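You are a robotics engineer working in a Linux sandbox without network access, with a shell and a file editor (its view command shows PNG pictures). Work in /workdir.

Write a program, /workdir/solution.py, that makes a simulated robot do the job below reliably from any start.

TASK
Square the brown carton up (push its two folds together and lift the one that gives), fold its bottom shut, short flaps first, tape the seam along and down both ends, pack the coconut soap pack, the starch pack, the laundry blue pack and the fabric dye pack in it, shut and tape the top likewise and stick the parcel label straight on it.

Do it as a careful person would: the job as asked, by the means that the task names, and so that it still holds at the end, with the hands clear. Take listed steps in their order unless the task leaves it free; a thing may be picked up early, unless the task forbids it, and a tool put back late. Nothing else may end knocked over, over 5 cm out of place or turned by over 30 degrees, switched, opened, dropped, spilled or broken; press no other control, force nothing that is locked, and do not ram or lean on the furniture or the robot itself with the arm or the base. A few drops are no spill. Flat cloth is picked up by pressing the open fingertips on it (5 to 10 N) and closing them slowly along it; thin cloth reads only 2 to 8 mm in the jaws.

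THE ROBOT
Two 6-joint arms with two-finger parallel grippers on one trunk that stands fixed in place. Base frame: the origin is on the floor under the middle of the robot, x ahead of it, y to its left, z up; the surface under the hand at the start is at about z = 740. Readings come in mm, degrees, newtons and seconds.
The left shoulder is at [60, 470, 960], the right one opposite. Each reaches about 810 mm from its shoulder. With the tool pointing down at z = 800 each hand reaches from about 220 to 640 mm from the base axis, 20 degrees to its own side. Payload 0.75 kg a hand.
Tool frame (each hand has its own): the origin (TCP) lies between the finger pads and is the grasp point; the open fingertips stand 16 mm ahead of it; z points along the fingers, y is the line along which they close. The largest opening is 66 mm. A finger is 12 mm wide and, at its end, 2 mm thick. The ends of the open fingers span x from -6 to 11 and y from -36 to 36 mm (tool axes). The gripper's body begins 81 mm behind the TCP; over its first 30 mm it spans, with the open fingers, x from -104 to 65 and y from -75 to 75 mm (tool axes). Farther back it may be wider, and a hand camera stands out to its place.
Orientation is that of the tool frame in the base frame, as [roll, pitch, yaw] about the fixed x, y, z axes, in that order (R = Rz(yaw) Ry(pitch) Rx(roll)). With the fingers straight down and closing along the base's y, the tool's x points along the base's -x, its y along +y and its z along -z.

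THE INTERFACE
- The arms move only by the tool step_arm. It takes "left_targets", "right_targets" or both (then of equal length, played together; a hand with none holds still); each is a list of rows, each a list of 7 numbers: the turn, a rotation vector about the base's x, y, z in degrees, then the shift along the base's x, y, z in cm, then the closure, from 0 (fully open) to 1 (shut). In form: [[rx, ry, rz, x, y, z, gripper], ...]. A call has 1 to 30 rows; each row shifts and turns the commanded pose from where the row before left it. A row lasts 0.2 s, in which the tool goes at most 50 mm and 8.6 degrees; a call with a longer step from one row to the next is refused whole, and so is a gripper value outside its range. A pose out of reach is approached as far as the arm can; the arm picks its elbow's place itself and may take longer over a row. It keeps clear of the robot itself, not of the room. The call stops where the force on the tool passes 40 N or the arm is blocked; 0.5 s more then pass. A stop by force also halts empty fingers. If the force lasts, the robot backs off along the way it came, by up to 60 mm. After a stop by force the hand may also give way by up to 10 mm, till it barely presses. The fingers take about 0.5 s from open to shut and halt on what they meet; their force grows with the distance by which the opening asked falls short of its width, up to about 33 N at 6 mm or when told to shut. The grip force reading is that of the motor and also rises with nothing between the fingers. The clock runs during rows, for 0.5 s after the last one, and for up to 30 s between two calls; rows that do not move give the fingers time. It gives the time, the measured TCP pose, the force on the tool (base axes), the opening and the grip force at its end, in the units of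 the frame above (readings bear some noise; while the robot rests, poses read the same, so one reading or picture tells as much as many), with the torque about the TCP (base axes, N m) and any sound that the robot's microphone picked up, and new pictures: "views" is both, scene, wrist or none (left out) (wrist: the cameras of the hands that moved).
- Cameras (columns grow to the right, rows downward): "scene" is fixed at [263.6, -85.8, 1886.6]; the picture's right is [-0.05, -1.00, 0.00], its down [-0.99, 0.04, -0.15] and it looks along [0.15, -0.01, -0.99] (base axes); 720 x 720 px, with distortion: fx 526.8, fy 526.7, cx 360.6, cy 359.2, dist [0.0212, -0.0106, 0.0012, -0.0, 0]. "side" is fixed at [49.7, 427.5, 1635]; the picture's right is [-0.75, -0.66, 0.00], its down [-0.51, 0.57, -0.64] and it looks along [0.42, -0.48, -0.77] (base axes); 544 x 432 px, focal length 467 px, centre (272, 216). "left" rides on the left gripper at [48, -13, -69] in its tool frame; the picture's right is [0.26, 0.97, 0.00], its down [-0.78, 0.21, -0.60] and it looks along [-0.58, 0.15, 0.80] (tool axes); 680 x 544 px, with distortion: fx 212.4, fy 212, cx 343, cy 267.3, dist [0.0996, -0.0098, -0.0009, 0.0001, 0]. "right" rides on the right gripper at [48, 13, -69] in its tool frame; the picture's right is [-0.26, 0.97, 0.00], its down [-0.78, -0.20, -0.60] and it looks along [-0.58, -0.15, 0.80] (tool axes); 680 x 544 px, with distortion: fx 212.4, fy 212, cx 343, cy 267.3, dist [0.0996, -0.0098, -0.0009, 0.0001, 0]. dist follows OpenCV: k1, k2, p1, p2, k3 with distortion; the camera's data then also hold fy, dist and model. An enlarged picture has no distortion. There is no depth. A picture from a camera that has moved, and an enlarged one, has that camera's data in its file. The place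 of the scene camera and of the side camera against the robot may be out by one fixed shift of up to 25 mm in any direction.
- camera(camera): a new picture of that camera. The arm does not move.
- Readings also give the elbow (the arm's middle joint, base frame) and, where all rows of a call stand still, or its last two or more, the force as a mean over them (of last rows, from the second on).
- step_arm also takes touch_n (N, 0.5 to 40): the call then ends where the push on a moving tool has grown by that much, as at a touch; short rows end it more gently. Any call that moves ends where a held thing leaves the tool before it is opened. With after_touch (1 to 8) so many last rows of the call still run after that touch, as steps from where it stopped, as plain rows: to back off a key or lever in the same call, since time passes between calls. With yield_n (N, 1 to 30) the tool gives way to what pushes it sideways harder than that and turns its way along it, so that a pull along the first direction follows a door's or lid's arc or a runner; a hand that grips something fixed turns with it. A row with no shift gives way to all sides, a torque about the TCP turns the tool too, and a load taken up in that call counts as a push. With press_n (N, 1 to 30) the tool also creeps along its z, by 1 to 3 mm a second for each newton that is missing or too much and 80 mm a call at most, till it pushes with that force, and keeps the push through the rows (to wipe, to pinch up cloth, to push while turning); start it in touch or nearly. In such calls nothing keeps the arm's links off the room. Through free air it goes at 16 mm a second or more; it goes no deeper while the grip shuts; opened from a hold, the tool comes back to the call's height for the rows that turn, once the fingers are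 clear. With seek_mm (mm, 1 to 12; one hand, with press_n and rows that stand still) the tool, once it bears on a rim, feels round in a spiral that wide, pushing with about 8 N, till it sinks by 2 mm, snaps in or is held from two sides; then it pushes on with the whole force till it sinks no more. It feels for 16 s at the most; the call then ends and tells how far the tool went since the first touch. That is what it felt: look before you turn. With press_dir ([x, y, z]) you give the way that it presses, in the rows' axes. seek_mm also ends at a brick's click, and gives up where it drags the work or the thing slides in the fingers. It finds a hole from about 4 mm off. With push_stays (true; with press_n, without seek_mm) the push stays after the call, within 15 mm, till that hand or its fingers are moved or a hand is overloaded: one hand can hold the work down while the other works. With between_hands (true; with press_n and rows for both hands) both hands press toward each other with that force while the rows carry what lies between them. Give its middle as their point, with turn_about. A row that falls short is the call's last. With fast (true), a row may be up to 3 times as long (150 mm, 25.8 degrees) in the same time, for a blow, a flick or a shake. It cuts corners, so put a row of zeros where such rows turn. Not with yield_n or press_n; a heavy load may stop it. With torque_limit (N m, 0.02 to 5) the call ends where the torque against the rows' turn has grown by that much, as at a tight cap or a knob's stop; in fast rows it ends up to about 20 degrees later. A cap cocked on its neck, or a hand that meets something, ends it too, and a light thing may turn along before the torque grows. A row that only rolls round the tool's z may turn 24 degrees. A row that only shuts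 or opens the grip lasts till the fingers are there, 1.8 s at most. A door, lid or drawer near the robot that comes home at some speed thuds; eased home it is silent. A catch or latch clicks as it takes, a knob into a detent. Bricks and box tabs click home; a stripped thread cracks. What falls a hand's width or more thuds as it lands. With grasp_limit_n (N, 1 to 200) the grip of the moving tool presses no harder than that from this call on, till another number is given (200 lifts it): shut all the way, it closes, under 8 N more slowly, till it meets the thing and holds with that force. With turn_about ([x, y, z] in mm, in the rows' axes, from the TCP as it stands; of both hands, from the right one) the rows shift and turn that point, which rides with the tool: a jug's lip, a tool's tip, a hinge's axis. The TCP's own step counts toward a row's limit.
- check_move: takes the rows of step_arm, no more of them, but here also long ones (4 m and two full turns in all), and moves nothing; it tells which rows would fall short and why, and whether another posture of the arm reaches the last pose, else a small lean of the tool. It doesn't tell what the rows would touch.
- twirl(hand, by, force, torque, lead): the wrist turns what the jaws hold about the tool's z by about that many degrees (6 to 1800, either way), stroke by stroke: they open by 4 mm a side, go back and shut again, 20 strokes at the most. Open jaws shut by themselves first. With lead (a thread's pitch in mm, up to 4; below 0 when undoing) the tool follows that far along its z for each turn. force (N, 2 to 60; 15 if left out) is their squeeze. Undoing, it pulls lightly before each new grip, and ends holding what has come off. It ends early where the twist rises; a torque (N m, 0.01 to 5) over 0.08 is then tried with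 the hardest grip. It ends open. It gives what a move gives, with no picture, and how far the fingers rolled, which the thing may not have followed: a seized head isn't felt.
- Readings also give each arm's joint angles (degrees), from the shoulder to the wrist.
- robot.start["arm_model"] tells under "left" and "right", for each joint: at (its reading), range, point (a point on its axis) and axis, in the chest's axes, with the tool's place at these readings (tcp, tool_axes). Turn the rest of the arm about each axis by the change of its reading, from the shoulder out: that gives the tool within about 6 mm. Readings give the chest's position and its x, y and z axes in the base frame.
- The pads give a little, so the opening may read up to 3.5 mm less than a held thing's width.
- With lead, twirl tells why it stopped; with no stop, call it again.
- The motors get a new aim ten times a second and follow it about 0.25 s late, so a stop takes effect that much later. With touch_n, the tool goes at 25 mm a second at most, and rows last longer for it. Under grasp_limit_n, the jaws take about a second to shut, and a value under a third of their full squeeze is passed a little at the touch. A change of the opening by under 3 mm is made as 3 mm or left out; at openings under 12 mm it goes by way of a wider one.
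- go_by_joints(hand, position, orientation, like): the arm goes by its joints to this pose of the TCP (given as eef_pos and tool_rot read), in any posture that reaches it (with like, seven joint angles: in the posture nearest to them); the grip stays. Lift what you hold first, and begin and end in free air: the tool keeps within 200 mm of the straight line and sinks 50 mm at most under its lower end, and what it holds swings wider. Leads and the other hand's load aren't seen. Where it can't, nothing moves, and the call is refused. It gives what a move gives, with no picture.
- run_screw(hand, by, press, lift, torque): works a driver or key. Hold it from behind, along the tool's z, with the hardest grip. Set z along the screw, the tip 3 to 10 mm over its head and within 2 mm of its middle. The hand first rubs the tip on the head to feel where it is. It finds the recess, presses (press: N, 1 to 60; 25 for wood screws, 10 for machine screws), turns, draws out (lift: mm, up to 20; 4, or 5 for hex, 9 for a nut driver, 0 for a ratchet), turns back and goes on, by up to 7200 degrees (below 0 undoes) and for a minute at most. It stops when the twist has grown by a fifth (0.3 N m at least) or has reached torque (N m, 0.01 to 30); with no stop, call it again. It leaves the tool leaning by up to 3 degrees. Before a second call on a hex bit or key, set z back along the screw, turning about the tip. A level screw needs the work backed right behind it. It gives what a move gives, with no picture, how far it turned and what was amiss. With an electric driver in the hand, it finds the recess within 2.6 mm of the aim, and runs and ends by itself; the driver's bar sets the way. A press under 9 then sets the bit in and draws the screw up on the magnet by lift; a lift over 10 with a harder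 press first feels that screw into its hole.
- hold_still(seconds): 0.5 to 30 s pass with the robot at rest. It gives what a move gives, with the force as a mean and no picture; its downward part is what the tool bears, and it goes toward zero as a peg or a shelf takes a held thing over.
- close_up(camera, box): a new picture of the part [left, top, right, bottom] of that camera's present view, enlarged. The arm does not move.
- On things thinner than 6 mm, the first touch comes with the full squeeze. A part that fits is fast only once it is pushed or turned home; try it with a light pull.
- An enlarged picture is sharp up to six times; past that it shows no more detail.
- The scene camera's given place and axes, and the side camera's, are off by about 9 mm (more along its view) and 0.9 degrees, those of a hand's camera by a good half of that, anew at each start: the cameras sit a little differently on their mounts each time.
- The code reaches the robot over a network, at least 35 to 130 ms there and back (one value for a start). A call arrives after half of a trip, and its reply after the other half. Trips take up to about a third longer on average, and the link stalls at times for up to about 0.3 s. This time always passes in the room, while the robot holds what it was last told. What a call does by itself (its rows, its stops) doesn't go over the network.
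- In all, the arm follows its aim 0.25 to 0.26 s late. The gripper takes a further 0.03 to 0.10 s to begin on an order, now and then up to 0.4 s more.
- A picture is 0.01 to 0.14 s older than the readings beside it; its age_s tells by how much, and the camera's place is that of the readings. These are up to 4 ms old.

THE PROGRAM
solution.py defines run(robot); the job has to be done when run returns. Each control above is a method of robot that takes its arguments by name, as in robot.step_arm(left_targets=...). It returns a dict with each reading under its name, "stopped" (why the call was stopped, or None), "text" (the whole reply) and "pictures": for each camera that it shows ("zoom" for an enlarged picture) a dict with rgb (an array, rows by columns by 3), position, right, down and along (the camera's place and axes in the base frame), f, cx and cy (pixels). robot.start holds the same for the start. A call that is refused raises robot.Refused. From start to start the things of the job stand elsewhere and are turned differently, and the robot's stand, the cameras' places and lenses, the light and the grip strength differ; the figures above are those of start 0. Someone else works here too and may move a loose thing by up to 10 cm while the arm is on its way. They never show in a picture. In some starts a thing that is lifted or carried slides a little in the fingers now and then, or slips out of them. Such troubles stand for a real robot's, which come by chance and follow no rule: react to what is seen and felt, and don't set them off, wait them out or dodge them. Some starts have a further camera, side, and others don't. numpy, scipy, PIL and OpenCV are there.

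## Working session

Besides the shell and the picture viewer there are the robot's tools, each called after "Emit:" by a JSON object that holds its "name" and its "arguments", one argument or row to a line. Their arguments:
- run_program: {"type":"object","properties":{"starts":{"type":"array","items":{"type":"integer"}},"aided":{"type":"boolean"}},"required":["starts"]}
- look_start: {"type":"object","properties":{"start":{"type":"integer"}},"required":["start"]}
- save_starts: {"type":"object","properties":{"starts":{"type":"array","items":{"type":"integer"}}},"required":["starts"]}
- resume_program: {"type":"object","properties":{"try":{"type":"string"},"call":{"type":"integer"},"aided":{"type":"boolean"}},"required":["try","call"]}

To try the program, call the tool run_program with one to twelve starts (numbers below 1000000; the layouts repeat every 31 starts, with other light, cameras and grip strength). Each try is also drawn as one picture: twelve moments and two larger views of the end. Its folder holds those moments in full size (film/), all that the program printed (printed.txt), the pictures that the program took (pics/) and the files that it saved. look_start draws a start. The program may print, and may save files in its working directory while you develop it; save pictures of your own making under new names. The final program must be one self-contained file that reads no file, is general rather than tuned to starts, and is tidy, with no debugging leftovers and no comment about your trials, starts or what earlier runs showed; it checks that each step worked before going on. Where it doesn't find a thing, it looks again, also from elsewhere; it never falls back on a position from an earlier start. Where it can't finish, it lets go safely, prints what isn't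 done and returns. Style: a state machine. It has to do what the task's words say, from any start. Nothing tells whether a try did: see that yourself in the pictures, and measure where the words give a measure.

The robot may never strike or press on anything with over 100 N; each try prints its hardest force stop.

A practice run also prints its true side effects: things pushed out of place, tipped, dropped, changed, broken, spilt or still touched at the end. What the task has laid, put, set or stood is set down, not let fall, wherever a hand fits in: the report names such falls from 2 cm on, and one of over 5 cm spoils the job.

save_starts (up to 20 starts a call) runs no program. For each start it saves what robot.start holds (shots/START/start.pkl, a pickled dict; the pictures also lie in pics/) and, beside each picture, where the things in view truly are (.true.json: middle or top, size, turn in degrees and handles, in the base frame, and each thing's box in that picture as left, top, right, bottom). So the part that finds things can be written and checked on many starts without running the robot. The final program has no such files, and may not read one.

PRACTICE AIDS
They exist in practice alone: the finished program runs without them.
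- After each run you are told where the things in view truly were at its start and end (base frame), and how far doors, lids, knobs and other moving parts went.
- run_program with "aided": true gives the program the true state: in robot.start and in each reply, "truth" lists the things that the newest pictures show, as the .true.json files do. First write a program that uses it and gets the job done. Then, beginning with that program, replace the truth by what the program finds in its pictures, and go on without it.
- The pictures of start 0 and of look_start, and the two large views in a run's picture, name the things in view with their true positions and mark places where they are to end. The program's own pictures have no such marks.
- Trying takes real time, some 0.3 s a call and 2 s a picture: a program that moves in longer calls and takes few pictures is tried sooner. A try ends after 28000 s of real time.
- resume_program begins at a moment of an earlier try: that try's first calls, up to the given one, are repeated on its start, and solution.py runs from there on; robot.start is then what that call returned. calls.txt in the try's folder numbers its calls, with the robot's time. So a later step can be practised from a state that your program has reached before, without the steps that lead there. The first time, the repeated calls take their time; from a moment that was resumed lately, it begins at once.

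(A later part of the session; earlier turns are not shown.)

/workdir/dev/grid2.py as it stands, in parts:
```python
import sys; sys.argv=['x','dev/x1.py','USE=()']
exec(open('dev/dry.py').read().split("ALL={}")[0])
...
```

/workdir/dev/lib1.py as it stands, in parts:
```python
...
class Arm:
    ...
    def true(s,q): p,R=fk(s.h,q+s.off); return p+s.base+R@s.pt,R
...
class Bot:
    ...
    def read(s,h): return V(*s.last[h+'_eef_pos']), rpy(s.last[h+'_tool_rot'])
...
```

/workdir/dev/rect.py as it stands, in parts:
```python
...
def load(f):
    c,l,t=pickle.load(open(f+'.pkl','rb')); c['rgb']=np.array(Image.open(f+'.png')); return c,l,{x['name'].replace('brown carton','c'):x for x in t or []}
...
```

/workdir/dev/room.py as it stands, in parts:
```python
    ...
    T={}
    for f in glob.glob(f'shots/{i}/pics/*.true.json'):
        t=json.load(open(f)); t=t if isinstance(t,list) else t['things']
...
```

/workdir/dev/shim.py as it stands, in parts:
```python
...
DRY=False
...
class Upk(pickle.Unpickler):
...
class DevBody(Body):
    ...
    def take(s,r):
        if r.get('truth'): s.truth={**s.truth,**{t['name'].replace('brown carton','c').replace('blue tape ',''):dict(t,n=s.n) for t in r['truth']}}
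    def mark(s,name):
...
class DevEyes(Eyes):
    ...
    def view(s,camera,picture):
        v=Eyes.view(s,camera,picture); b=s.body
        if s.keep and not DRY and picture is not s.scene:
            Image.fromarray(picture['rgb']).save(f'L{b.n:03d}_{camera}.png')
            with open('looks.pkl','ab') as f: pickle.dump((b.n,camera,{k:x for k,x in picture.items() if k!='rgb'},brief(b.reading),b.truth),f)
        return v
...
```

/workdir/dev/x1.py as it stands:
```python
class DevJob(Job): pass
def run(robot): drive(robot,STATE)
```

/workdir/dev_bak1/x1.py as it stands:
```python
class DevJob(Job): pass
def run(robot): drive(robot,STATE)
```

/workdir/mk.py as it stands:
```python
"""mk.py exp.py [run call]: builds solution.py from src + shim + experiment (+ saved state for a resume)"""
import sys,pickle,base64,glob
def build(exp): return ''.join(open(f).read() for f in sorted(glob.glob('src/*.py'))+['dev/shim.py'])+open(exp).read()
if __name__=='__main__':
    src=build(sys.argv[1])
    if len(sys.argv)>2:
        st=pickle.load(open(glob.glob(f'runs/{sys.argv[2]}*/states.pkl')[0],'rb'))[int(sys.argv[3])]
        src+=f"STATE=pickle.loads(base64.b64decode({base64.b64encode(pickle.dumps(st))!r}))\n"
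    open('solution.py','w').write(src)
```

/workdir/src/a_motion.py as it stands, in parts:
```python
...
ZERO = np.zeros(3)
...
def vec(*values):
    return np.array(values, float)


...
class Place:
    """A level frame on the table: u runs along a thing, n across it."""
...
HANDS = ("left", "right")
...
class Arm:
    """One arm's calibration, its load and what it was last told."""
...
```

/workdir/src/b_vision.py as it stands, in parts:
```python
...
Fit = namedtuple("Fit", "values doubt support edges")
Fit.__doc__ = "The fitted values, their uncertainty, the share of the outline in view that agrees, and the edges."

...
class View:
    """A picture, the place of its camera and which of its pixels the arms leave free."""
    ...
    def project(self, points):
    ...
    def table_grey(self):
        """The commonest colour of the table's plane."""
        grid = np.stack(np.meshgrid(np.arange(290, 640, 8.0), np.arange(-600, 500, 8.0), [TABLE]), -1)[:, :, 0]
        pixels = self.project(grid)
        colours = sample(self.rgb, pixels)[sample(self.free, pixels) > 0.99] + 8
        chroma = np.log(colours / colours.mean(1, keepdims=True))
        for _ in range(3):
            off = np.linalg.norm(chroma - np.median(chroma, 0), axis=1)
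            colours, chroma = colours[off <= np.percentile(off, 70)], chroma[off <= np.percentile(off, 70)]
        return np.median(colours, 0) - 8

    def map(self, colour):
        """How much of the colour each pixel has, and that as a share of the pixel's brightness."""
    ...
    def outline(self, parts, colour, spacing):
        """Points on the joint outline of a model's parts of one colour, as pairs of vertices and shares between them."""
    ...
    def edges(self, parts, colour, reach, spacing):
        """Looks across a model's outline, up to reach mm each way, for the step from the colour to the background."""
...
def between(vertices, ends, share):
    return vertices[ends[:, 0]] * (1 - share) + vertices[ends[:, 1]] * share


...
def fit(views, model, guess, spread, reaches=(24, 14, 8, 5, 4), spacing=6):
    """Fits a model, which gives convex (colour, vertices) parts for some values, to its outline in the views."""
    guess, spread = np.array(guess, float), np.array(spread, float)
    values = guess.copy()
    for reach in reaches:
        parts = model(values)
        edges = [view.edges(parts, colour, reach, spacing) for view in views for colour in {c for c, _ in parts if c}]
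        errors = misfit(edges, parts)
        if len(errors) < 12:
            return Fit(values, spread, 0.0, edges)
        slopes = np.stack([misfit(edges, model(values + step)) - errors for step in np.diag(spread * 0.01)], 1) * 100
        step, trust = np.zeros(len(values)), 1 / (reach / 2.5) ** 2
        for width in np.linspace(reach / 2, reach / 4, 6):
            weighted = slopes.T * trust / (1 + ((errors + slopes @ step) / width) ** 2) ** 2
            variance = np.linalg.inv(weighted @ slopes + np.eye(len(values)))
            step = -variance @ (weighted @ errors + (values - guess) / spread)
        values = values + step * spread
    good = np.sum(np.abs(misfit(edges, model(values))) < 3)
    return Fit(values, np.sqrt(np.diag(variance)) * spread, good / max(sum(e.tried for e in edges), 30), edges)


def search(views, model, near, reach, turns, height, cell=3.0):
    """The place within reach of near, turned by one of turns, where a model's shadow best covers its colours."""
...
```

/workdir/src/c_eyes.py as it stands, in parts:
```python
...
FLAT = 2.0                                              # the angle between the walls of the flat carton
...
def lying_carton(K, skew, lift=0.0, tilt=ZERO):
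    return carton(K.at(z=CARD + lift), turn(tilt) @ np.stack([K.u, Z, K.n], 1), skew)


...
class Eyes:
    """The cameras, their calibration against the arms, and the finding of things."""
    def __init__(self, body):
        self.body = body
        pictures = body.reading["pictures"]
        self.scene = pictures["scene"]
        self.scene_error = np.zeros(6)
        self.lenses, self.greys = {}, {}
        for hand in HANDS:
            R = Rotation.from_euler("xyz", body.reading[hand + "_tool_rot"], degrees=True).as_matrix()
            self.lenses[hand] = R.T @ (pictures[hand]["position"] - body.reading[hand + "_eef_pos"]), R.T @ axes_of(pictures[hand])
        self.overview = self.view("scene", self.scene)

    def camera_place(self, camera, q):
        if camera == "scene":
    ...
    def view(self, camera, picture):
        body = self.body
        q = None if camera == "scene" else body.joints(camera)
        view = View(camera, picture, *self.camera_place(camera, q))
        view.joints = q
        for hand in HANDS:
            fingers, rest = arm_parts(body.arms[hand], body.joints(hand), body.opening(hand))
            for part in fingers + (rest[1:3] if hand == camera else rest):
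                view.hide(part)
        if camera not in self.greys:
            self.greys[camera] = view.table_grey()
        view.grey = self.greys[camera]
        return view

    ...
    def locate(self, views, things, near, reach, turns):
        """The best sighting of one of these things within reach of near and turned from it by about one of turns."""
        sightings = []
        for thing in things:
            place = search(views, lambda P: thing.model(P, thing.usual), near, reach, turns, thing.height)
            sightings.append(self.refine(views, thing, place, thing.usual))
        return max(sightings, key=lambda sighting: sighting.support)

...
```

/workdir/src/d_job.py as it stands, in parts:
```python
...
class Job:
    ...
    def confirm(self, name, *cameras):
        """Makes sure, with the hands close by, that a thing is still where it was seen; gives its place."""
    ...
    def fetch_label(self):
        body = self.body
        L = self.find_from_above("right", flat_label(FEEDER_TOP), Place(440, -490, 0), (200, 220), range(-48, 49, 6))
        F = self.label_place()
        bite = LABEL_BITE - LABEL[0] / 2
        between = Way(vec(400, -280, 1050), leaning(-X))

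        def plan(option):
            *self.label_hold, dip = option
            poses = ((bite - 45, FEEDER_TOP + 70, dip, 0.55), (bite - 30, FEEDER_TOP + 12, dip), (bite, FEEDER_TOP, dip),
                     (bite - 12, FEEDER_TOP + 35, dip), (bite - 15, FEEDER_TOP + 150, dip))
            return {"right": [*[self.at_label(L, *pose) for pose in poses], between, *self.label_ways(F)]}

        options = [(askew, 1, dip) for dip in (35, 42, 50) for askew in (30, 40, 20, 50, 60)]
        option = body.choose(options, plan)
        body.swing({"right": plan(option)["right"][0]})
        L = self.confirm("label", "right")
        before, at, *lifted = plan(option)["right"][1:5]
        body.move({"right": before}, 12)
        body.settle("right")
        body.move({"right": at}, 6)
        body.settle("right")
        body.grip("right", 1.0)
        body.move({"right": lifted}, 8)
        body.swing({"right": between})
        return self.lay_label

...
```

```bash
cd /workdir && cat > dev/off.py <<'E'
"""offline helpers"""
import sys; sys.path.insert(0,'.')
import mk; exec(mk.build('dev/x1.py'))
import json,glob,time
def T(t): return {x['name'].replace('brown carton','c').replace('blue tape ',''):x for x in t or []}
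def shot(i):
    S=pickle.load(open(f'shots/{i}/start.pkl','rb')); t={}
    for f in glob.glob(f'shots/{i}/pics/*.true.json'): t.update(T(json.load(open(f))['things']))
    return S,t
def draw(view,parts=None,edges=(),k=1):
    im=np.clip(view.rgb*(150/view.grey),0,255); im=(im*(.55+.45*view.free[...,None])+(1-view.free[...,None])*[0,0,50]).astype('u1'); im=cv2.resize(im,None,fx=k,fy=k)
    P=lambda q:tuple(int(v) for v in np.clip((q+.5)*k,-9,9999))
    if parts:
        V=np.concatenate([p for _,p in parts])
        for c in {c for c,_ in parts if c}:
            for q in view.project(between(V,*view.outline(parts,c,6))): cv2.circle(im,P(q),1,(255,0,0),-1)
    for e in edges:
        if e.view is view:
            for q in e.target: cv2.circle(im,P(q),1,(0,255,0),-1)
    return im
def sheet(ims,cols,w,f='v/a.png'):
    ims=[cv2.resize(m,(w,w*m.shape[0]//m.shape[1]),interpolation=cv2.INTER_AREA) for m in ims]; h=max(m.shape[0] for m in ims)
    o=np.zeros((h*-(-len(ims)//cols),w*cols,3),'u1')
    for i,m in enumerate(ims): o[i//cols*h:i//cols*h+len(m),i%cols*w:i%cols*w+w]=m
    Image.fromarray(o).save(f)
class Run:
    """the looks of a run, replayed: Run(dir).views(n...) with the job as pickled before call n"""
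    def __init__(s,d):
        s.d=d if d.startswith('/') else glob.glob(f'runs/{d}*')[0]; s.L={}; s.states=pickle.load(open(s.d+'/states.pkl','rb'))
        with open(s.d+'/looks.pkl','rb') as f:
            while f.peek(1): x=pickle.load(f); s.L[x[0]]=x
    def job(s,n):
        k=max(k for k in s.states if k<=n); j=Upk(io.BytesIO(s.states[k][1])).load(); j.eyes.keep=False; j.eyes.scene['rgb']=np.zeros(j.eyes.scene['rgb'],'u1'); return j
    def views(s,*ns,job=None):
        j=s.j=job or s.job(ns[0]); V=[]
        for n in ns:
            _,cam,pic,reading,truth=s.L[n]; j.body.reading=reading; j.body.truth=truth; j.body.n=n
            V.append(j.eyes.view(cam,dict(pic,rgb=np.array(Image.open(f'{s.d}/L{n:03d}_{cam}.png')))))
        return V
def log(*a): print(*a)
E
cat > /tmp/t.py <<'E'
exec(open('dev/off.py').read())
R=Run('/tmp/fake'); K=Place(446,-10,-90); ims=[]
for n in (5,7,9,11,13,26,28,30):
    v=R.views(n)[0]; K2=search([v], lambda K: lying_carton(K, FLAT), K, 70, range(-9, 10, 3), 10, 4)
    f=fit([v], lambda x: lying_carton(Place(*x[:3]), FLAT, x[3], vec(*x[4:], 0)), [*K2.centre[:2], K2.heading, 0, 0, 0], [30, 30, 6, 15, 4, 4], (30, 20, 12, 8, 5, 3))
    print(n,K2.centre,K2.heading,f.values,f.support,v.grey,f.edges[0].tried); ims.append(draw(v,lying_carton(K,2),f.edges))
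sheet(ims,4,350)
E
python3 /tmp/t.py
```

```text
5 [446. -10. 740.] -90 [445.1  -9.7 -90.    3.2   0.1  -0.1] 1.0 [150. 150. 150.] 262
7 [446. -10. 740.] -90 [446.2  -9.1 -90.    1.1  -0.1   0. ] 1.0 [150. 150. 150.] 166
9 [446. -10. 740.] -90 [445.4 -10.4 -89.9   1.    0.3   0. ] 1.0 [150. 150. 150.] 121
11 [446. -10. 740.] -90 [445.9  -9.6 -90.1   0.6  -0.1  -0.1] 1.0 [150. 150. 150.] 153
13 [446. -10. 740.] -90 [445.2  -9.6 -89.9   1.6   0.   -0.3] 1.0 [150. 150. 150.] 183
26 [486.  62. 740.] -81 [486.  62. -81.   0.   0.   0.] 0.0 [170. 125.  80.] 105
28 [446.  -6. 740.] -90 [445.7 -14.4 -90.    2.2   0.4  -0.1] 0.9941860465116279 [150. 150. 150.] 172
30 [446. -10. 740.] -90 [445.   -9.8 -90.1   1.1  -0.   -0.1] 1.0 [152.2 147.2 142.2] 138
```

```bash
cd /workdir && python3 - <<'E'
s=open('src/b_vision.py').read()
s=s.replace('''        chroma = np.log(colours / colours.mean(1, keepdims=True))
        for _ in range(3):
            off = np.linalg.norm(chroma - np.median(chroma, 0), axis=1)
            colours, chroma = colours[off <= np.percentile(off, 70)], chroma[off <= np.percentile(off, 70)]
''','''        chroma = np.log(colours / colours.mean(1, keepdims=True))
        middle = ZERO
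        for share in (40, 40, 30):
            off = np.linalg.norm(chroma - middle, axis=1)
            middle = np.median(chroma[off <= np.percentile(off, share)], 0)
        colours = colours[off <= np.percentile(off, share)]
''').replace('"""The commonest colour of the table\'s plane."""','"""The commonest of the greyer colours in the table\'s plane."""')
open('/tmp/b_new.py','w').write(s)
E
cat > /tmp/t.py <<'E'
exec(open('dev/off.py').read())
old=View.table_grey; ns=dict(globals()); exec(open('/tmp/b_new.py').read(),ns); new=ns['View'].table_grey
class FB(Body):
    def __init__(s,reading): s.reading=reading; s.arms={h:Arm(h) for h in HANDS}
for i in range(31):
    S,t=shot(i); E=Eyes(FB(S)); o=[]
    for c in ('scene','left','right'):
        v=E.view(c,S['pictures'][c]); a,b=old(v),new(v); o.append(f'{a.round().astype(int)} {np.abs(a/a.mean()-b/b.mean()).max():.3f}')
    print(i,*o)
E
python3 /tmp/t.py
```

```text
0 [136 136 129] 0.005 [162 162 154] 0.001 [152 150 139] 0.001
1 [161 153 143] 0.001 [162 156 144] 0.006 [175 162 145] 0.001
2 [158 163 168] 0.002 [188 185 185] 0.000 [150 153 152] 0.001
3 [172 176 177] 0.001 [177 167 153] 0.031 [168 167 168] 0.000
4 [152 147 133] 0.000 [157 154 140] 0.001 [148 149 137] 0.001
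5 [134 128 119] 0.001 [164 161 152] 0.001 [166 161 149] 0.001
6 [149 152 152] 0.001 [172 174 171] 0.001 [171 174 169] 0.001
7 [184 187 187] 0.001 [197 199 191] 0.002 [197 196 187] 0.001
8 [145 149 145] 0.000 [150 155 154] 0.018 [186 185 179] 0.000
9 [158 164 166] 0.000 [174 169 165] 0.000 [136 140 140] 0.001
10 [124 128 126] 0.000 [188 196 196] 0.002 [146 158 161] 0.001
11 [153 163 167] 0.002 [169 175 176] 0.001 [172 177 176] 0.001
12 [179 177 166] 0.002 [196 191 183] 0.000 [193 163 114] 0.226
13 [149 149 149] 0.000 [153 154 152] 0.000 [120 124 124] 0.000
14 [141 147 144] 0.003 [155 161 160] 0.000 [156 160 161] 0.001
15 [177 179 177] 0.002 [196 191 184] 0.000 [185 190 188] 0.001
16 [160 155 152] 0.002 [191 194 191] 0.001 [159 159 155] 0.001
17 [155 155 152] 0.002 [165 170 169] 0.000 [170 171 167] 0.001
18 [147 133 125] 0.002 [171 172 172] 0.000 [155 156 149] 0.001
19 [179 187 185] 0.001 [170 177 172] 0.000 [197 209 207] 0.001
20 [135 147 158] 0.002 [148 161 173] 0.002 [125 132 138] 0.000
21 [166 171 173] 0.002 [180 181 179] 0.001 [157 161 161] 0.001
22 [154 162 156] 0.002 [134 145 144] 0.000 [179 177 168] 0.001
23 [130 135 130] 0.001 [173 182 178] 0.002 [136 141 138] 0.001
24 [182 184 176] 0.003 [175 180 173] 0.000 [191 194 186] 0.000
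25 [169 190 204] 0.001 [171 178 180] 0.001 [161 166 169] 0.002
26 [185 190 190] 0.000 [187 182 176] 0.000 [203 208 208] 0.001
27 [145 145 144] 0.001 [156 155 150] 0.001 [146 148 145] 0.000
28 [158 171 176] 0.002 [169 179 181] 0.032 [124 133 134] 0.028
29 [151 150 147] 0.000 [167 167 165] 0.000 [162 159 155] 0.002
30 [147 147 148] 0.001 [145 156 157] 0.001 [104 104 100] 0.001
```

```bash
cd /workdir && cp /tmp/b_new.py src/b_vision.py && python3 - <<'E'
s=open('src/c_eyes.py').read()
s=s.replace('''        self.overview = self.view("scene", self.scene)

    def camera_place''','''        self.greys = {camera: self.view(camera, pictures[camera]).table_grey() for camera in ("scene", *HANDS)}
        self.overview = self.view("scene", self.scene)

    def camera_place''')
s=s.replace('''        if camera not in self.greys:
            self.greys[camera] = view.table_grey()
        view.grey = self.greys[camera]
''','''        view.grey = self.greys.get(camera, view.grey)
''')
open('src/c_eyes.py','w').write(s)
s=open('dev/shim.py').read()
s=s.replace("if s.keep and not DRY and picture is not s.scene:","if s.keep and not DRY and picture is not s.scene and s.greys:")
open('dev/shim.py','w').write(s)
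E
python3 mk.py dev/x1.py; python3 dev/fake.py 15 v 2>&1 | tail -70 | cut -c1-130
```

```text
 see#45 coconut [427 346] -34 s1.00 d0.3 
 see#47 starch [377 273] -33 s1.00 d0.5 
 see#50 laundry [533 273] -34 s1.00 d0.5 
 see#52 fabric [482 202] -34 s1.00 d0.4 
 see#56 tape gu [357 -381] 0 s1.00 d0.2 
 see#60 carton [445 -10] -90 [3] s1.00 d0.1 
 conf#64 carton [445 -10] -90 [2] s1.00 d0.2 
 see#84 carton [445 -82] -90 [83] s0.98 d0.2 
 conf#87 carton [445 -83] -90 [83] s0.98 d0.2 
 see#100 carton [384 -40] -38 [90 1 0 -1 0] s1.00 d0.2 
 conf#104 carton [384 -40] -39 [90 1 0 0 0] s1.00 d0.2 
 see#119 carton [384 -40] -38 [90 1 86 0 81] s1.00 d0.2 
 conf#123 carton [384 -40] -38 [90 0 86 0 78] s0.80 d0.2 
 see#131 carton [384 -40] -34 [89 53 89 53 85] s1.00 d0.1 
 see#134 tape gu [357 -381] 0 s1.00 d0.2 
 conf#136 tape gu [357 -381] -0 s1.00 d0.5 
 inhand#145 [-40.8 -0. -39.3] 35.0 side 0.0 
 conf#148 carton [385 -40] -35 [90 54 88 53 85] s1.00 d0.3 
 inhand#155 [-40.3 -0. -39.7] 35.1 side 0.2 
 see#183 carton [384 -40] -34 [90 89 90 89 90] s0.97 d0.1 
 conf#187 carton [384 -40] -34 [90 90 85 89 85] s1.00 d0.1 
 see#201 carton [384 -17] -33 [90 -1 0 -1 0] s0.99 d0.2 
 conf#205 carton [384 -16] -33 [90 0 0 0 0] s0.68 d0.3 
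 see#216 carton [384 -16] -33 [89 -38 0 -38 -1] s0.98 d0.2 
 see#219 coconut [427 346] -34 s1.00 d0.3 
 conf#221 coconut [426 347] -34 s1.00 d0.4 
 see#239 carton [384 -16] -33 [89 -38 0 -38 -1] s0.98 d0.2 
 see#242 starch [377 273] -34 s1.00 d0.3 
 conf#244 starch [376 274] -34 s1.00 d0.4 
 see#262 carton [384 -16] -33 [89 -38 0 -38 -1] s0.98 d0.2 
 see#265 laundry [532 273] -34 s1.00 d0.5 
 conf#267 laundry [532 274] -34 s1.00 d0.6 
 see#285 carton [384 -16] -33 [89 -38 0 -38 -1] s0.98 d0.2 
 see#288 fabric [482 202] -35 s1.00 d0.5 
 conf#290 fabric [482 202] -34 s1.00 d0.5 
 see#308 carton [384 -16] -33 [89 -38 0 -38 -1] s0.98 d0.2 
 conf#312 carton [385 -16] -33 [90 -38 0 -38 0] s0.99 d0.2 
 see#327 carton [385 -16] -33 [89 -38 83 -38 83] s0.98 d0.2 
 conf#331 carton [385 -16] -33 [90 -38 82 -38 81] s0.95 d0.2 
 see#340 carton [384 -16] -29 [90 52 87 53 87] s0.97 d0.1 
 see#343 tape gu [357 -381] 0 s1.00 d0.2 
 conf#345 tape gu [357 -381] -0 s1.00 d0.5 
 inhand#354 [-40.8 -0. -39.3] 35.0 side 0.0 
 conf#357 carton [385 -16] -29 [90 54 86 53 87] s1.00 d0.3 
 inhand#364 [-40.3 0. -39.7] 35.1 side 0.2 
 see#392 carton [384 -17] -29 [90 88 89 89 85] s0.96 d0.1 
 see#395 label [420 -521] 0 s1.00 d0.2 
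 conf#397 label [420 -521] 0 s0.00 d30.0 
TROUBLE fetch_label the label is no longer where it was seen
 see#403 carton [384 -17] -29 [90 88 89 89 84] s0.96 d0.2 
 see#406 label [420 -521] 0 s1.00 d0.2 
 conf#408 label [420 -521] 0 s0.00 d30.0 
TROUBLE fetch_label the label is no longer where it was seen
 see#414 carton [384 -17] -29 [90 88 89 89 84] s0.96 d0.2 
 see#417 label [420 -521] 0 s1.00 d0.2 
 conf#419 label [420 -521] 0 s0.00 d30.0 
TROUBLE fetch_label the label is no longer where it was seen
 see#425 carton [384 -17] -29 [90 88 89 89 84] s0.96 d0.2 
 see#428 label [420 -521] 0 s1.00 d0.2 
 conf#430 label [420 -521] 0 s0.00 d30.0 
TROUBLE fetch_label the label is no longer where it was seen
== recover:fetch_label @420 t776
#421 r p[304 -540 1013] e[-1 -1 3] F[0 0 0] g22
 see#425 carton [384 -17] -29 [90 88 89 89 84] s0.96 d0.2 
== fetch_label @425 t781
 see#428 label [420 -521] 0 s1.00 d0.2 
 conf#430 label [420 -521] 0 s0.00 d30.0 
TROUBLE fetch_label the label is no longer where it was seen
== end @431 t789
cpu 18.476316213607788
```

```bash
cd /workdir && python3 - <<'E'
s=open('src/b_vision.py').read()
s=s.replace('''        if len(errors) < 12:
            return Fit(values, spread, 0.0, edges)
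''','''        if len(errors) < 12:
            return Fit(values, spread, 0.0 if sum(e.tried for e in edges) > 20 else np.nan, edges)
''').replace("the share of the outline in view that agrees, and the edges.","the share of the outline in view that agrees (nan if hidden), and the edges.")
open('src/b_vision.py','w').write(s)
s=open('src/c_eyes.py').read()
s=s.replace("key=lambda sighting: sighting.support)","key=lambda sighting: np.nan_to_num(sighting.support))")
open('src/c_eyes.py','w').write(s)
s=open('src/d_job.py').read()
s=s.replace('''self.confirm("label", "right")''','''self.confirm("label", "scene", "right")''')
open('src/d_job.py','w').write(s)
E
python3 mk.py dev/x1.py; python3 dev/fake.py 15 v 2>&1 | tail -16 | cut -c1-130
```

```text
 conf#357 carton [385 -16] -29 [90 54 86 53 87] s1.00 d0.3 
 inhand#364 [-40.3 0. -39.7] 35.1 side 0.2 
 see#392 carton [384 -17] -29 [90 88 89 89 85] s0.96 d0.1 
 see#395 label [420 -521] 0 s1.00 d0.2 
 conf#398 label [420 -521] 0 s1.00 d0.3 
 conf#412 carton [385 -16] -29 [90 89 84 89 84] s1.00 d0.2 
 see#435 carton [384 -16] -29 [90 88 90 88 90] s0.96 d0.1 
#426 l p[398 2 883] e[0 -5 18] F[0 0 0] g22
#427 l p[439 -16 884] e[4 -2 19] F[0 0 0] g22
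#428 l p[439 -16 884] e[4 -2 19] F[0 0 0] g22
#429 l p[359 23 882] e[0 -5 16] F[0 0 0] g22
#430 l p[359 23 882] e[0 -5 16] F[0 0 0] g22
#431 l p[358 25 942] e[-1 -3 17] F[0 0 0] g22
 see#435 carton [384 -16] -29 [90 88 90 88 90] s0.96 d0.1 
== end @435 t833
cpu 16.65651273727417
```

Emit:
{"name": "run_program", "arguments": {
  "starts": [0,1,2,3,5,6,7,8,10,11],
  "aided": true
}}

```text
start 0: the program ran to its end; ended at 336 s after 154 calls; force stops 0; side effects: none; picture: runs/056_start0/film.png
truly, at the start (base frame, mm): brown carton middle [407.0, -59.0, 742.0], turned -99.0 degrees; coconut soap pack middle [347.0, 238.0, 762.0], turned 37.0 degrees; brown carton inside top [363.0, -53.0, 818.0], turned -99.0 degrees; starch pack middle [400.0, 168.0, 761.0], turned 37.0 degrees; laundry blue pack middle [449.0, 315.0, 759.0], turned 37.0 degrees; fabric dye pack middle [502.0, 245.0, 758.0], turned 37.0 degrees; parcel label middle [483.0, -575.0, 815.0], turned -115.0 degrees; goods tray middle [425.0, 241.0, 745.0], turned -53.0 degrees; brown carton back bottom flap middle [296.0, -194.0, 751.0], turned to 0.0 degrees (shut 90.0, open 0.0); brown carton back wall middle [384.0, -208.0, 751.0], turned to 178.0 degrees (shut 90.0, open 0.0); brown carton front bottom flap middle [319.0, -46.0, 742.0], turned to 0.0 degrees (shut 90.0, open 0.0); brown carton left bottom flap middle [328.0, -12.0, 748.0], turned to 0.0 degrees (shut 90.0, open 0.0); brown carton left wall middle [412.0, -25.0, 748.0], turned to 2.0 degrees (shut 90.0, open 0.0); brown carton back top flap middle [472.0, -221.0, 751.0], turned to 0.0 degrees (shut 90.0, open 0.0); brown carton front top flap middle [495.0, -73.0, 742.0], turned to 0.0 degrees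 (shut 90.0, open 0.0); brown carton left top flap middle [496.0, -38.0, 748.0], turned to 0.0 degrees (shut 90.0, open 0.0)
truly, at the end (base frame, mm): brown carton middle [407.0, -59.0, 742.0], turned -99.0 degrees; coconut soap pack middle [347.0, 238.0, 762.0], turned 37.0 degrees; brown carton inside top [363.0, -53.0, 818.0], turned -99.0 degrees; starch pack middle [400.0, 168.0, 761.0], turned 37.0 degrees; laundry blue pack middle [449.0, 315.0, 759.0], turned 37.0 degrees; fabric dye pack middle [502.0, 245.0, 758.0], turned 37.0 degrees; parcel label middle [483.0, -575.0, 815.0], turned -115.0 degrees; brown carton right bottom flap middle [295.0, -229.0, 744.0], turned to -0.0 degrees (shut 90.0, open 0.0); brown carton back bottom flap middle [296.0, -194.0, 751.0], turned to 0.0 degrees (shut 90.0, open 0.0); brown carton right wall middle [379.0, -242.0, 744.0], turned to 2.0 degrees (shut 90.0, open 0.0); brown carton back wall middle [384.0, -208.0, 751.0], turned to 178.0 degrees (shut 90.0, open 0.0); blue tape gun middle [468.0, -410.0, 769.0], turned -3.0 degrees; brown carton right top flap middle [463.0, -255.0, 744.0], turned to -0.0 degrees (shut 90.0, open 0.0); brown carton back top flap middle [472.0, -221.0, 751.0], turned to 0.0 degrees (shut 90.0, open 0.0); brown carton front bottom flap middle [319.0, -46.0, 742.0], turned to 0.0 degrees (shut 90.0, open 0.0); label feeder middle [506.0, -586.0, 777.0], turned -115.0 degrees
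truly, parts that move: brown carton back bottom flap turns from 90 (shut) to 0 (open) degrees: 0 at the start, 0 to 0 on the way, 0 at the end; brown carton back wall turns from 90 (shut) to 0 (open) degrees: 178 at the start, 178 to 178 on the way, 178 at the end; brown carton front bottom flap turns from 90 (shut) to 0 (open) degrees: 0 at the start, 0 to 0 on the way, 0 at the end; brown carton left bottom flap turns from 90 (shut) to 0 (open) degrees: 0 at the start, 0 to 0 on the way, 0 at the end; brown carton left wall turns from 90 (shut) to 0 (open) degrees: 2 at the start, 2 to 2 on the way, 2 at the end; brown carton back top flap turns from 90 (shut) to 0 (open) degrees: 0 at the start, 0 to 0 on the way, 0 at the end; brown carton front top flap turns from 90 (shut) to 0 (open) degrees: 0 at the start, 0 to 0 on the way, 0 at the end; brown carton left top flap turns from 90 (shut) to 0 (open) degrees: 0 at the start, 0 to 0 on the way, 0 at the end
calibrate: a pose was out of reach
calibrate: a pose was out of reach
calibrate: a pose was out of reach
calibrate: a pose was out of reach

start 1: the program ran to its end; ended at 362 s after 171 calls; force stops 0; side effects: tape gun is still touched; carton back bottom is still touched; tape gun does not stay where it was left; picture: runs/056_start1/film.png
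truly, at the start (base frame, mm): brown carton middle [471.0, -69.0, 742.0], turned -98.0 degrees; coconut soap pack middle [592.0, 258.0, 762.0], turned -145.0 degrees; brown carton inside top [427.0, -63.0, 818.0], turned -98.0 degrees; starch pack middle [541.0, 330.0, 761.0], turned -145.0 degrees; laundry blue pack middle [487.0, 184.0, 759.0], turned -145.0 degrees; fabric dye pack middle [436.0, 256.0, 758.0], turned -145.0 degrees; parcel label middle [486.0, -620.0, 815.0], turned -89.0 degrees; brown carton left bottom flap middle [392.0, -22.0, 748.0], turned to 0.0 degrees (shut 90.0, open 0.0); brown carton front bottom flap middle [383.0, -56.0, 742.0], turned to 0.0 degrees (shut 90.0, open 0.0); brown carton left wall middle [476.0, -34.0, 748.0], turned to 2.0 degrees (shut 90.0, open 0.0); brown carton back bottom flap middle [362.0, -205.0, 751.0], turned to 0.0 degrees (shut 90.0, open 0.0); goods tray middle [514.0, 257.0, 745.0], turned 125.0 degrees; brown carton left top flap middle [560.0, -46.0, 748.0], turned to 0.0 degrees (shut 90.0, open 0.0); brown carton back wall middle [450.0, -217.0, 751.0], turned to 178.0 degrees (shut 90.0, open 0.0); brown carton front top flap middle [559.0, -82.0, 742.0], turned to 0.0 degrees (shut 90.0, open 0.0); brown carton back top flap middle [537.0, -230.0, 751.0], turned to 0.0 degrees (shut 90.0, open 0.0)
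truly, at the end (base frame, mm): brown carton middle [325.0, -113.0, 866.0], turned -33.0 degrees; coconut soap pack middle [592.0, 258.0, 762.0], turned -145.0 degrees; brown carton inside top [367.0, -48.0, 911.0], turned -33.0 degrees; starch pack middle [541.0, 330.0, 761.0], turned -145.0 degrees; laundry blue pack middle [487.0, 184.0, 759.0], turned -145.0 degrees; fabric dye pack middle [436.0, 256.0, 758.0], turned -145.0 degrees; parcel label middle [486.0, -620.0, 815.0], turned -89.0 degrees; brown carton back bottom flap middle [386.0, -14.0, 916.0], turned to 90.9 degrees (shut 90.0, open 0.0); blue tape gun middle [200.0, 81.0, 999.0], turned -34.0 degrees; brown carton back wall middle [407.0, 18.0, 866.0], turned to 89.1 degrees (shut 90.0, open 0.0); brown carton left bottom flap middle [304.0, -6.0, 905.0], turned to 102.6 degrees (shut 90.0, open 0.0); brown carton left wall middle [272.0, 14.0, 866.0], turned to 90.9 degrees (shut 90.0, open 0.0); brown carton front bottom flap middle [346.0, -80.0, 916.0], turned to 91.0 degrees (shut 90.0, open 0.0); brown carton right bottom flap middle [428.0, -89.0, 903.0], turned to 104.8 degrees (shut 90.0, open 0.0); brown carton back top flap middle [408.0, 19.0, 778.0], turned to -2.4 degrees (shut 90.0, open 0.0); brown carton left top flap middle [272.0, 14.0, 781.0], turned to -0.0 degrees (shut 90.0, open 0.0)
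truly, parts that move: brown carton left bottom flap turns from 90 (shut) to 0 (open) degrees: 0 at the start, 0 to 163.5 on the way, 102.6 at the end; brown carton front bottom flap turns from 90 (shut) to 0 (open) degrees: 0 at the start, -2.1 to 91.1 on the way, 91 at the end; brown carton left wall turns from 90 (shut) to 0 (open) degrees: 2 at the start, 2 to 135 on the way, 90.9 at the end; brown carton back bottom flap turns from 90 (shut) to 0 (open) degrees: 0 at the start, -7.2 to 90.9 on the way, 90.9 at the end; brown carton left top flap turns from 90 (shut) to 0 (open) degrees: 0 at the start, 0 to 0 on the way, -0 at the end; brown carton back wall turns from 90 (shut) to 0 (open) degrees: 178 at the start, 45 to 178 on the way, 89.1 at the end; brown carton front top flap turns from 90 (shut) to 0 (open) degrees: 0 at the start, 0 to 4.5 on the way, 1.2 at the end; brown carton back top flap turns from 90 (shut) to 0 (open) degrees: 0 at the start, -2.4 to 1.5 on the way, -2.4 at the end
cut_tape: the tape did not stick to the far end

start 2: the program ran to its end; ended at 819 s after 393 calls; force stops 0; side effects: tape gun is still touched; carton back top is still touched; picture: runs/056_start2/film.png
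truly, at the start (base frame, mm): brown carton middle [475.0, 11.0, 742.0], turned -94.0 degrees; coconut soap pack middle [490.0, 284.0, 762.0], turned 84.0 degrees; brown carton inside top [430.0, 14.0, 818.0], turned -94.0 degrees; starch pack middle [577.0, 275.0, 761.0], turned 84.0 degrees; laundry blue pack middle [503.0, 411.0, 759.0], turned 84.0 degrees; fabric dye pack middle [590.0, 402.0, 758.0], turned 84.0 degrees; parcel label middle [526.0, -507.0, 815.0], turned -119.0 degrees; brown carton back bottom flap middle [375.0, -133.0, 751.0], turned to 0.0 degrees (shut 90.0, open 0.0); brown carton back wall middle [464.0, -139.0, 751.0], turned to 178.0 degrees (shut 90.0, open 0.0); goods tray middle [540.0, 343.0, 745.0], turned -6.0 degrees; brown carton front bottom flap middle [386.0, 17.0, 742.0], turned to 0.0 degrees (shut 90.0, open 0.0); brown carton left bottom flap middle [393.0, 52.0, 748.0], turned to 0.0 degrees (shut 90.0, open 0.0); brown carton left wall middle [477.0, 46.0, 748.0], turned to 2.0 degrees (shut 90.0, open 0.0); brown carton back top flap middle [553.0, -145.0, 751.0], turned to 0.0 degrees (shut 90.0, open 0.0); blue tape gun middle [487.0, -321.0, 769.0], turned -10.0 degrees; brown carton left top flap middle [562.0, 40.0, 748.0], turned to 0.0 degrees (shut 90.0, open 0.0)
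truly, at the end (base frame, mm): brown carton middle [270.0, -66.0, 792.0], turned 146.0 degrees; coconut soap pack middle [339.0, -65.0, 765.0], turned -28.0 degrees; brown carton inside top [313.0, -2.0, 748.0], turned 146.0 degrees; starch pack middle [376.0, -1.0, 764.0], turned 145.0 degrees; laundry blue pack middle [260.0, -1.0, 762.0], turned -35.0 degrees; fabric dye pack middle [295.0, 51.0, 761.0], turned -36.0 degrees; parcel label middle [526.0, -507.0, 815.0], turned -119.0 degrees; brown carton back top flap middle [335.0, 30.0, 843.0], turned to 90.3 degrees (shut 90.0, open 0.0); brown carton back wall middle [356.0, 62.0, 792.0], turned to 89.9 degrees (shut 90.0, open 0.0); blue tape gun middle [373.0, -20.0, 1003.0], turned -44.0 degrees; brown carton right top flap middle [252.0, 39.0, 839.0], turned to 90.0 degrees (shut 90.0, open 0.0); brown carton left top flap middle [374.0, -43.0, 839.0], turned to 90.0 degrees (shut 90.0, open 0.0); brown carton front top flap middle [291.0, -34.0, 843.0], turned to 90.0 degrees (shut 90.0, open 0.0); brown carton back bottom flap middle [335.0, 30.0, 742.0], turned to 90.0 degrees (shut 90.0, open 0.0); brown carton right wall middle [220.0, 60.0, 792.0], turned to 90.1 degrees (shut 90.0, open 0.0); brown carton left wall middle [406.0, -64.0, 792.0], turned to 90.1 degrees (shut 90.0, open 0.0)
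truly, parts that move: brown carton back bottom flap turns from 90 (shut) to 0 (open) degrees: 0 at the start, -7.3 to 91.4 on the way, 90 at the end; brown carton back wall turns from 90 (shut) to 0 (open) degrees: 178 at the start, 45 to 178 on the way, 89.9 at the end; brown carton front bottom flap turns from 90 (shut) to 0 (open) degrees: 0 at the start, -1.5 to 91.3 on the way, 90.1 at the end; brown carton left bottom flap turns from 90 (shut) to 0 (open) degrees: 0 at the start, 0 to 161.1 on the way, 89.7 at the end; brown carton left wall turns from 90 (shut) to 0 (open) degrees: 2 at the start, 2 to 135 on the way, 90.1 at the end; brown carton back top flap turns from 90 (shut) to 0 (open) degrees: 0 at the start, -77 to 90.8 on the way, 90.3 at the end; brown carton left top flap turns from 90 (shut) to 0 (open) degrees: 0 at the start, 0 to 136.8 on the way, 90 at the end; brown carton front top flap turns from 90 (shut) to 0 (open) degrees: 0 at the start, -63.9 to 90.8 on the way, 90 at the end
fetch_gun: the tape gun's handle is not in the fingers
fetch_gun: the tape gun's handle is not in the fingers
tape_seam: stopped in row 18 (right hand): the arm was blocked; the commanded pose is now the measured one

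start 3: the program ran to its end; ended at 312 s after 161 calls; force stops 2, the hardest at 43 N; side effects: none; picture: runs/056_start3/film.png
truly, at the start (base frame, mm): brown carton middle [416.0, -8.0, 742.0], turned -86.0 degrees; coconut soap pack middle [645.0, 218.0, 762.0], turned -168.0 degrees; brown carton inside top [372.0, -11.0, 818.0], turned -86.0 degrees; starch pack middle [626.0, 304.0, 761.0], turned -168.0 degrees; laundry blue pack middle [520.0, 191.0, 759.0], turned -168.0 degrees; fabric dye pack middle [501.0, 277.0, 758.0], turned -168.0 degrees; parcel label middle [451.0, -530.0, 815.0], turned -75.0 degrees; orange t-shirt middle [404.0, 634.0, 776.0], its own corners (two of the hem, then the upper outer ends) [[325.0, 630.0, 745.0], [397.0, 638.0, 745.0], [453.0, 536.0, 745.0], [349.0, 711.0, 745.0]], the middle of its top edge [488.0, 611.0, 749.0], 20% lying open; white wash basket middle [401.0, 625.0, 780.0], turned -90.0 degrees; brown carton back bottom flap middle [338.0, -163.0, 751.0], turned to 0.0 degrees (shut 90.0, open 0.0); brown carton front bottom flap middle [327.0, -14.0, 742.0], turned to 0.0 degrees (shut 90.0, open 0.0); brown carton left bottom flap middle [329.0, 21.0, 748.0], turned to 0.0 degrees (shut 90.0, open 0.0); brown carton back wall middle [427.0, -157.0, 751.0], turned to 178.0 degrees (shut 90.0, open 0.0); brown carton left wall middle [414.0, 27.0, 748.0], turned to 2.0 degrees (shut 90.0, open 0.0); brown carton right bottom flap middle [344.0, -198.0, 744.0], turned to -0.0 degrees (shut 90.0, open 0.0); brown carton back top flap middle [515.0, -151.0, 751.0], turned to 0.0 degrees (shut 90.0, open 0.0)
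truly, at the end (base frame, mm): brown carton middle [416.0, -3.0, 742.0], turned -86.0 degrees; coconut soap pack middle [645.0, 218.0, 762.0], turned -168.0 degrees; brown carton inside top [372.0, -6.0, 818.0], turned -86.0 degrees; starch pack middle [626.0, 304.0, 761.0], turned -168.0 degrees; laundry blue pack middle [520.0, 191.0, 759.0], turned -168.0 degrees; fabric dye pack middle [501.0, 277.0, 758.0], turned -168.0 degrees; parcel label middle [451.0, -530.0, 815.0], turned -75.0 degrees; blue tape gun middle [461.0, -347.0, 769.0], turned -13.0 degrees; label feeder middle [476.0, -523.0, 777.0], turned -75.0 degrees; brown carton right bottom flap middle [344.0, -193.0, 744.0], turned to -0.0 degrees (shut 90.0, open 0.0); brown carton right wall middle [429.0, -188.0, 744.0], turned to 2.0 degrees (shut 90.0, open 0.0); brown carton back bottom flap middle [338.0, -159.0, 751.0], turned to 0.0 degrees (shut 90.0, open 0.0); brown carton back wall middle [426.0, -153.0, 751.0], turned to 178.0 degrees (shut 90.0, open 0.0); brown carton right top flap middle [513.0, -182.0, 744.0], turned to -0.0 degrees (shut 90.0, open 0.0); brown carton back top flap middle [515.0, -147.0, 751.0], turned to 0.0 degrees (shut 90.0, open 0.0); goods tray middle [573.0, 248.0, 745.0], turned 102.0 degrees
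truly, parts that move: brown carton back bottom flap turns from 90 (shut) to 0 (open) degrees: 0 at the start, 0 to 0 on the way, 0 at the end; brown carton front bottom flap turns from 90 (shut) to 0 (open) degrees: 0 at the start, 0 to 0 on the way, 0 at the end; brown carton left bottom flap turns from 90 (shut) to 0 (open) degrees: 0 at the start, 0 to 0 on the way, 0 at the end; brown carton back wall turns from 90 (shut) to 0 (open) degrees: 178 at the start, 178 to 178 on the way, 178 at the end; brown carton left wall turns from 90 (shut) to 0 (open) degrees: 2 at the start, 2 to 2 on the way, 2 at the end; brown carton right bottom flap turns from 90 (shut) to 0 (open) degrees: -0 at the start, -0 to -0 on the way, -0 at the end; brown carton back top flap turns from 90 (shut) to 0 (open) degrees: 0 at the start, 0 to 0 on the way, 0 at the end; brown carton front top flap turns from 90 (shut) to 0 (open) degrees: 0 at the start, 0 to 0 on the way, 0 at the end
square: stopped in row 7 (right hand): the force on the tool passed its limit at 43 N (the readings are from after the stop); the commanded pose is now the measured one
square: stopped in row 7 (right hand): the force on the tool passed its limit at 40 N (the readings are from after the stop); the commanded pose is now the measured one
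square: the carton did not stay square
square: the carton did not stay square

start 5: the program ran to its end; ended at 155 s after 93 calls; force stops 0; side effects: none; picture: runs/056_start5/film.png
truly, at the start (base frame, mm): brown carton middle [453.0, 85.0, 742.0], turned -94.0 degrees; coconut soap pack middle [590.0, 357.0, 762.0], turned -153.0 degrees; brown carton inside top [408.0, 89.0, 818.0], turned -94.0 degrees; starch pack middle [550.0, 435.0, 761.0], turned -153.0 degrees; laundry blue pack middle [476.0, 299.0, 759.0], turned -153.0 degrees; fabric dye pack middle [436.0, 377.0, 758.0], turned -153.0 degrees; parcel label middle [483.0, -486.0, 815.0], turned -70.0 degrees; brown carton left bottom flap middle [371.0, 127.0, 748.0], turned to 0.0 degrees (shut 90.0, open 0.0); goods tray middle [513.0, 367.0, 745.0], turned 117.0 degrees; brown carton back bottom flap middle [353.0, -58.0, 751.0], turned to 0.0 degrees (shut 90.0, open 0.0); brown carton left wall middle [455.0, 120.0, 748.0], turned to 2.0 degrees (shut 90.0, open 0.0); brown carton right bottom flap middle [354.0, -93.0, 744.0], turned to -0.0 degrees (shut 90.0, open 0.0); brown carton front bottom flap middle [364.0, 92.0, 742.0], turned to 0.1 degrees (shut 90.0, open 0.0); brown carton back wall middle [442.0, -64.0, 751.0], turned to 178.0 degrees (shut 90.0, open 0.0); brown carton left top flap middle [540.0, 114.0, 748.0], turned to 0.0 degrees (shut 90.0, open 0.0); brown carton front top flap middle [541.0, 79.0, 742.0], turned to 0.1 degrees (shut 90.0, open 0.0)
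truly, at the end (base frame, mm): brown carton middle [453.0, 85.0, 742.0], turned -94.0 degrees; coconut soap pack middle [590.0, 357.0, 762.0], turned -153.0 degrees; brown carton inside top [408.0, 89.0, 818.0], turned -94.0 degrees; starch pack middle [550.0, 435.0, 761.0], turned -153.0 degrees; laundry blue pack middle [476.0, 299.0, 759.0], turned -153.0 degrees; fabric dye pack middle [436.0, 377.0, 758.0], turned -153.0 degrees; parcel label middle [483.0, -486.0, 815.0], turned -70.0 degrees; goods tray middle [513.0, 367.0, 745.0], turned 117.0 degrees; label feeder middle [507.0, -476.0, 777.0], turned -70.0 degrees; blue tape gun middle [438.0, -283.0, 769.0], turned 2.0 degrees; brown carton left top flap middle [540.0, 114.0, 748.0], turned to 0.0 degrees (shut 90.0, open 0.0); brown carton left wall middle [455.0, 120.0, 748.0], turned to 2.0 degrees (shut 90.0, open 0.0); brown carton front top flap middle [541.0, 79.0, 742.0], turned to 0.1 degrees (shut 90.0, open 0.0); brown carton left bottom flap middle [371.0, 127.0, 748.0], turned to 0.0 degrees (shut 90.0, open 0.0); folded orange t-shirt middle [651.0, 640.0, 771.0], turned -89.0 degrees; folded orange t-shirt middle [661.0, 644.0, 750.0], turned -91.0 degrees
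truly, parts that move: brown carton left bottom flap turns from 90 (shut) to 0 (open) degrees: 0 at the start, 0 to 0 on the way, 0 at the end; brown carton back bottom flap turns from 90 (shut) to 0 (open) degrees: 0 at the start, 0 to 0 on the way, 0 at the end; brown carton left wall turns from 90 (shut) to 0 (open) degrees: 2 at the start, 2 to 2 on the way, 2 at the end; brown carton right bottom flap turns from 90 (shut) to 0 (open) degrees: -0 at the start, -0 to -0 on the way, -0 at the end; brown carton front bottom flap turns from 90 (shut) to 0 (open) degrees: 0.1 at the start, 0.1 to 0.1 on the way, 0.1 at the end; brown carton back wall turns from 90 (shut) to 0 (open) degrees: 178 at the start, 178 to 178 on the way, 178 at the end; brown carton left top flap turns from 90 (shut) to 0 (open) degrees: 0 at the start, 0 to 0 on the way, 0 at the end; brown carton front top flap turns from 90 (shut) to 0 (open) degrees: 0.1 at the start, 0.1 to 0.1 on the way, 0.1 at the end
survey: the starch pack can't be made out
survey: the starch pack can't be made out
survey: the starch pack can't be made out
survey: the starch pack can't be made out

start 6: the program ran to its end; ended at 148 s after 91 calls; force stops 0; side effects: none; picture: runs/056_start6/film.png
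truly, at the start (base frame, mm): brown carton middle [423.0, 54.0, 742.0], turned -92.0 degrees; coconut soap pack middle [449.0, 403.0, 762.0], turned -6.0 degrees; brown carton inside top [378.0, 55.0, 818.0], turned -92.0 degrees; starch pack middle [441.0, 315.0, 761.0], turned -6.0 degrees; laundry blue pack middle [577.0, 390.0, 759.0], turned -6.0 degrees; fabric dye pack middle [568.0, 303.0, 758.0], turned -6.0 degrees; parcel label middle [380.0, -461.0, 815.0], turned -112.0 degrees; goods tray middle [509.0, 353.0, 745.0], turned -96.0 degrees; brown carton left wall middle [424.0, 89.0, 748.0], turned to 2.0 degrees (shut 90.0, open 0.0); brown carton left bottom flap middle [339.0, 91.0, 748.0], turned to 0.0 degrees (shut 90.0, open 0.0); brown carton back bottom flap middle [330.0, -93.0, 751.0], turned to 0.0 degrees (shut 90.0, open 0.0); brown carton left top flap middle [509.0, 87.0, 748.0], turned to 0.0 degrees (shut 90.0, open 0.0); brown carton front bottom flap middle [334.0, 56.0, 742.0], turned to 0.0 degrees (shut 90.0, open 0.0); brown carton back wall middle [419.0, -96.0, 751.0], turned to 178.0 degrees (shut 90.0, open 0.0); brown carton front top flap middle [512.0, 51.0, 742.0], turned to 0.0 degrees (shut 90.0, open 0.0); brown carton back top flap middle [507.0, -99.0, 751.0], turned to 0.0 degrees (shut 90.0, open 0.0)
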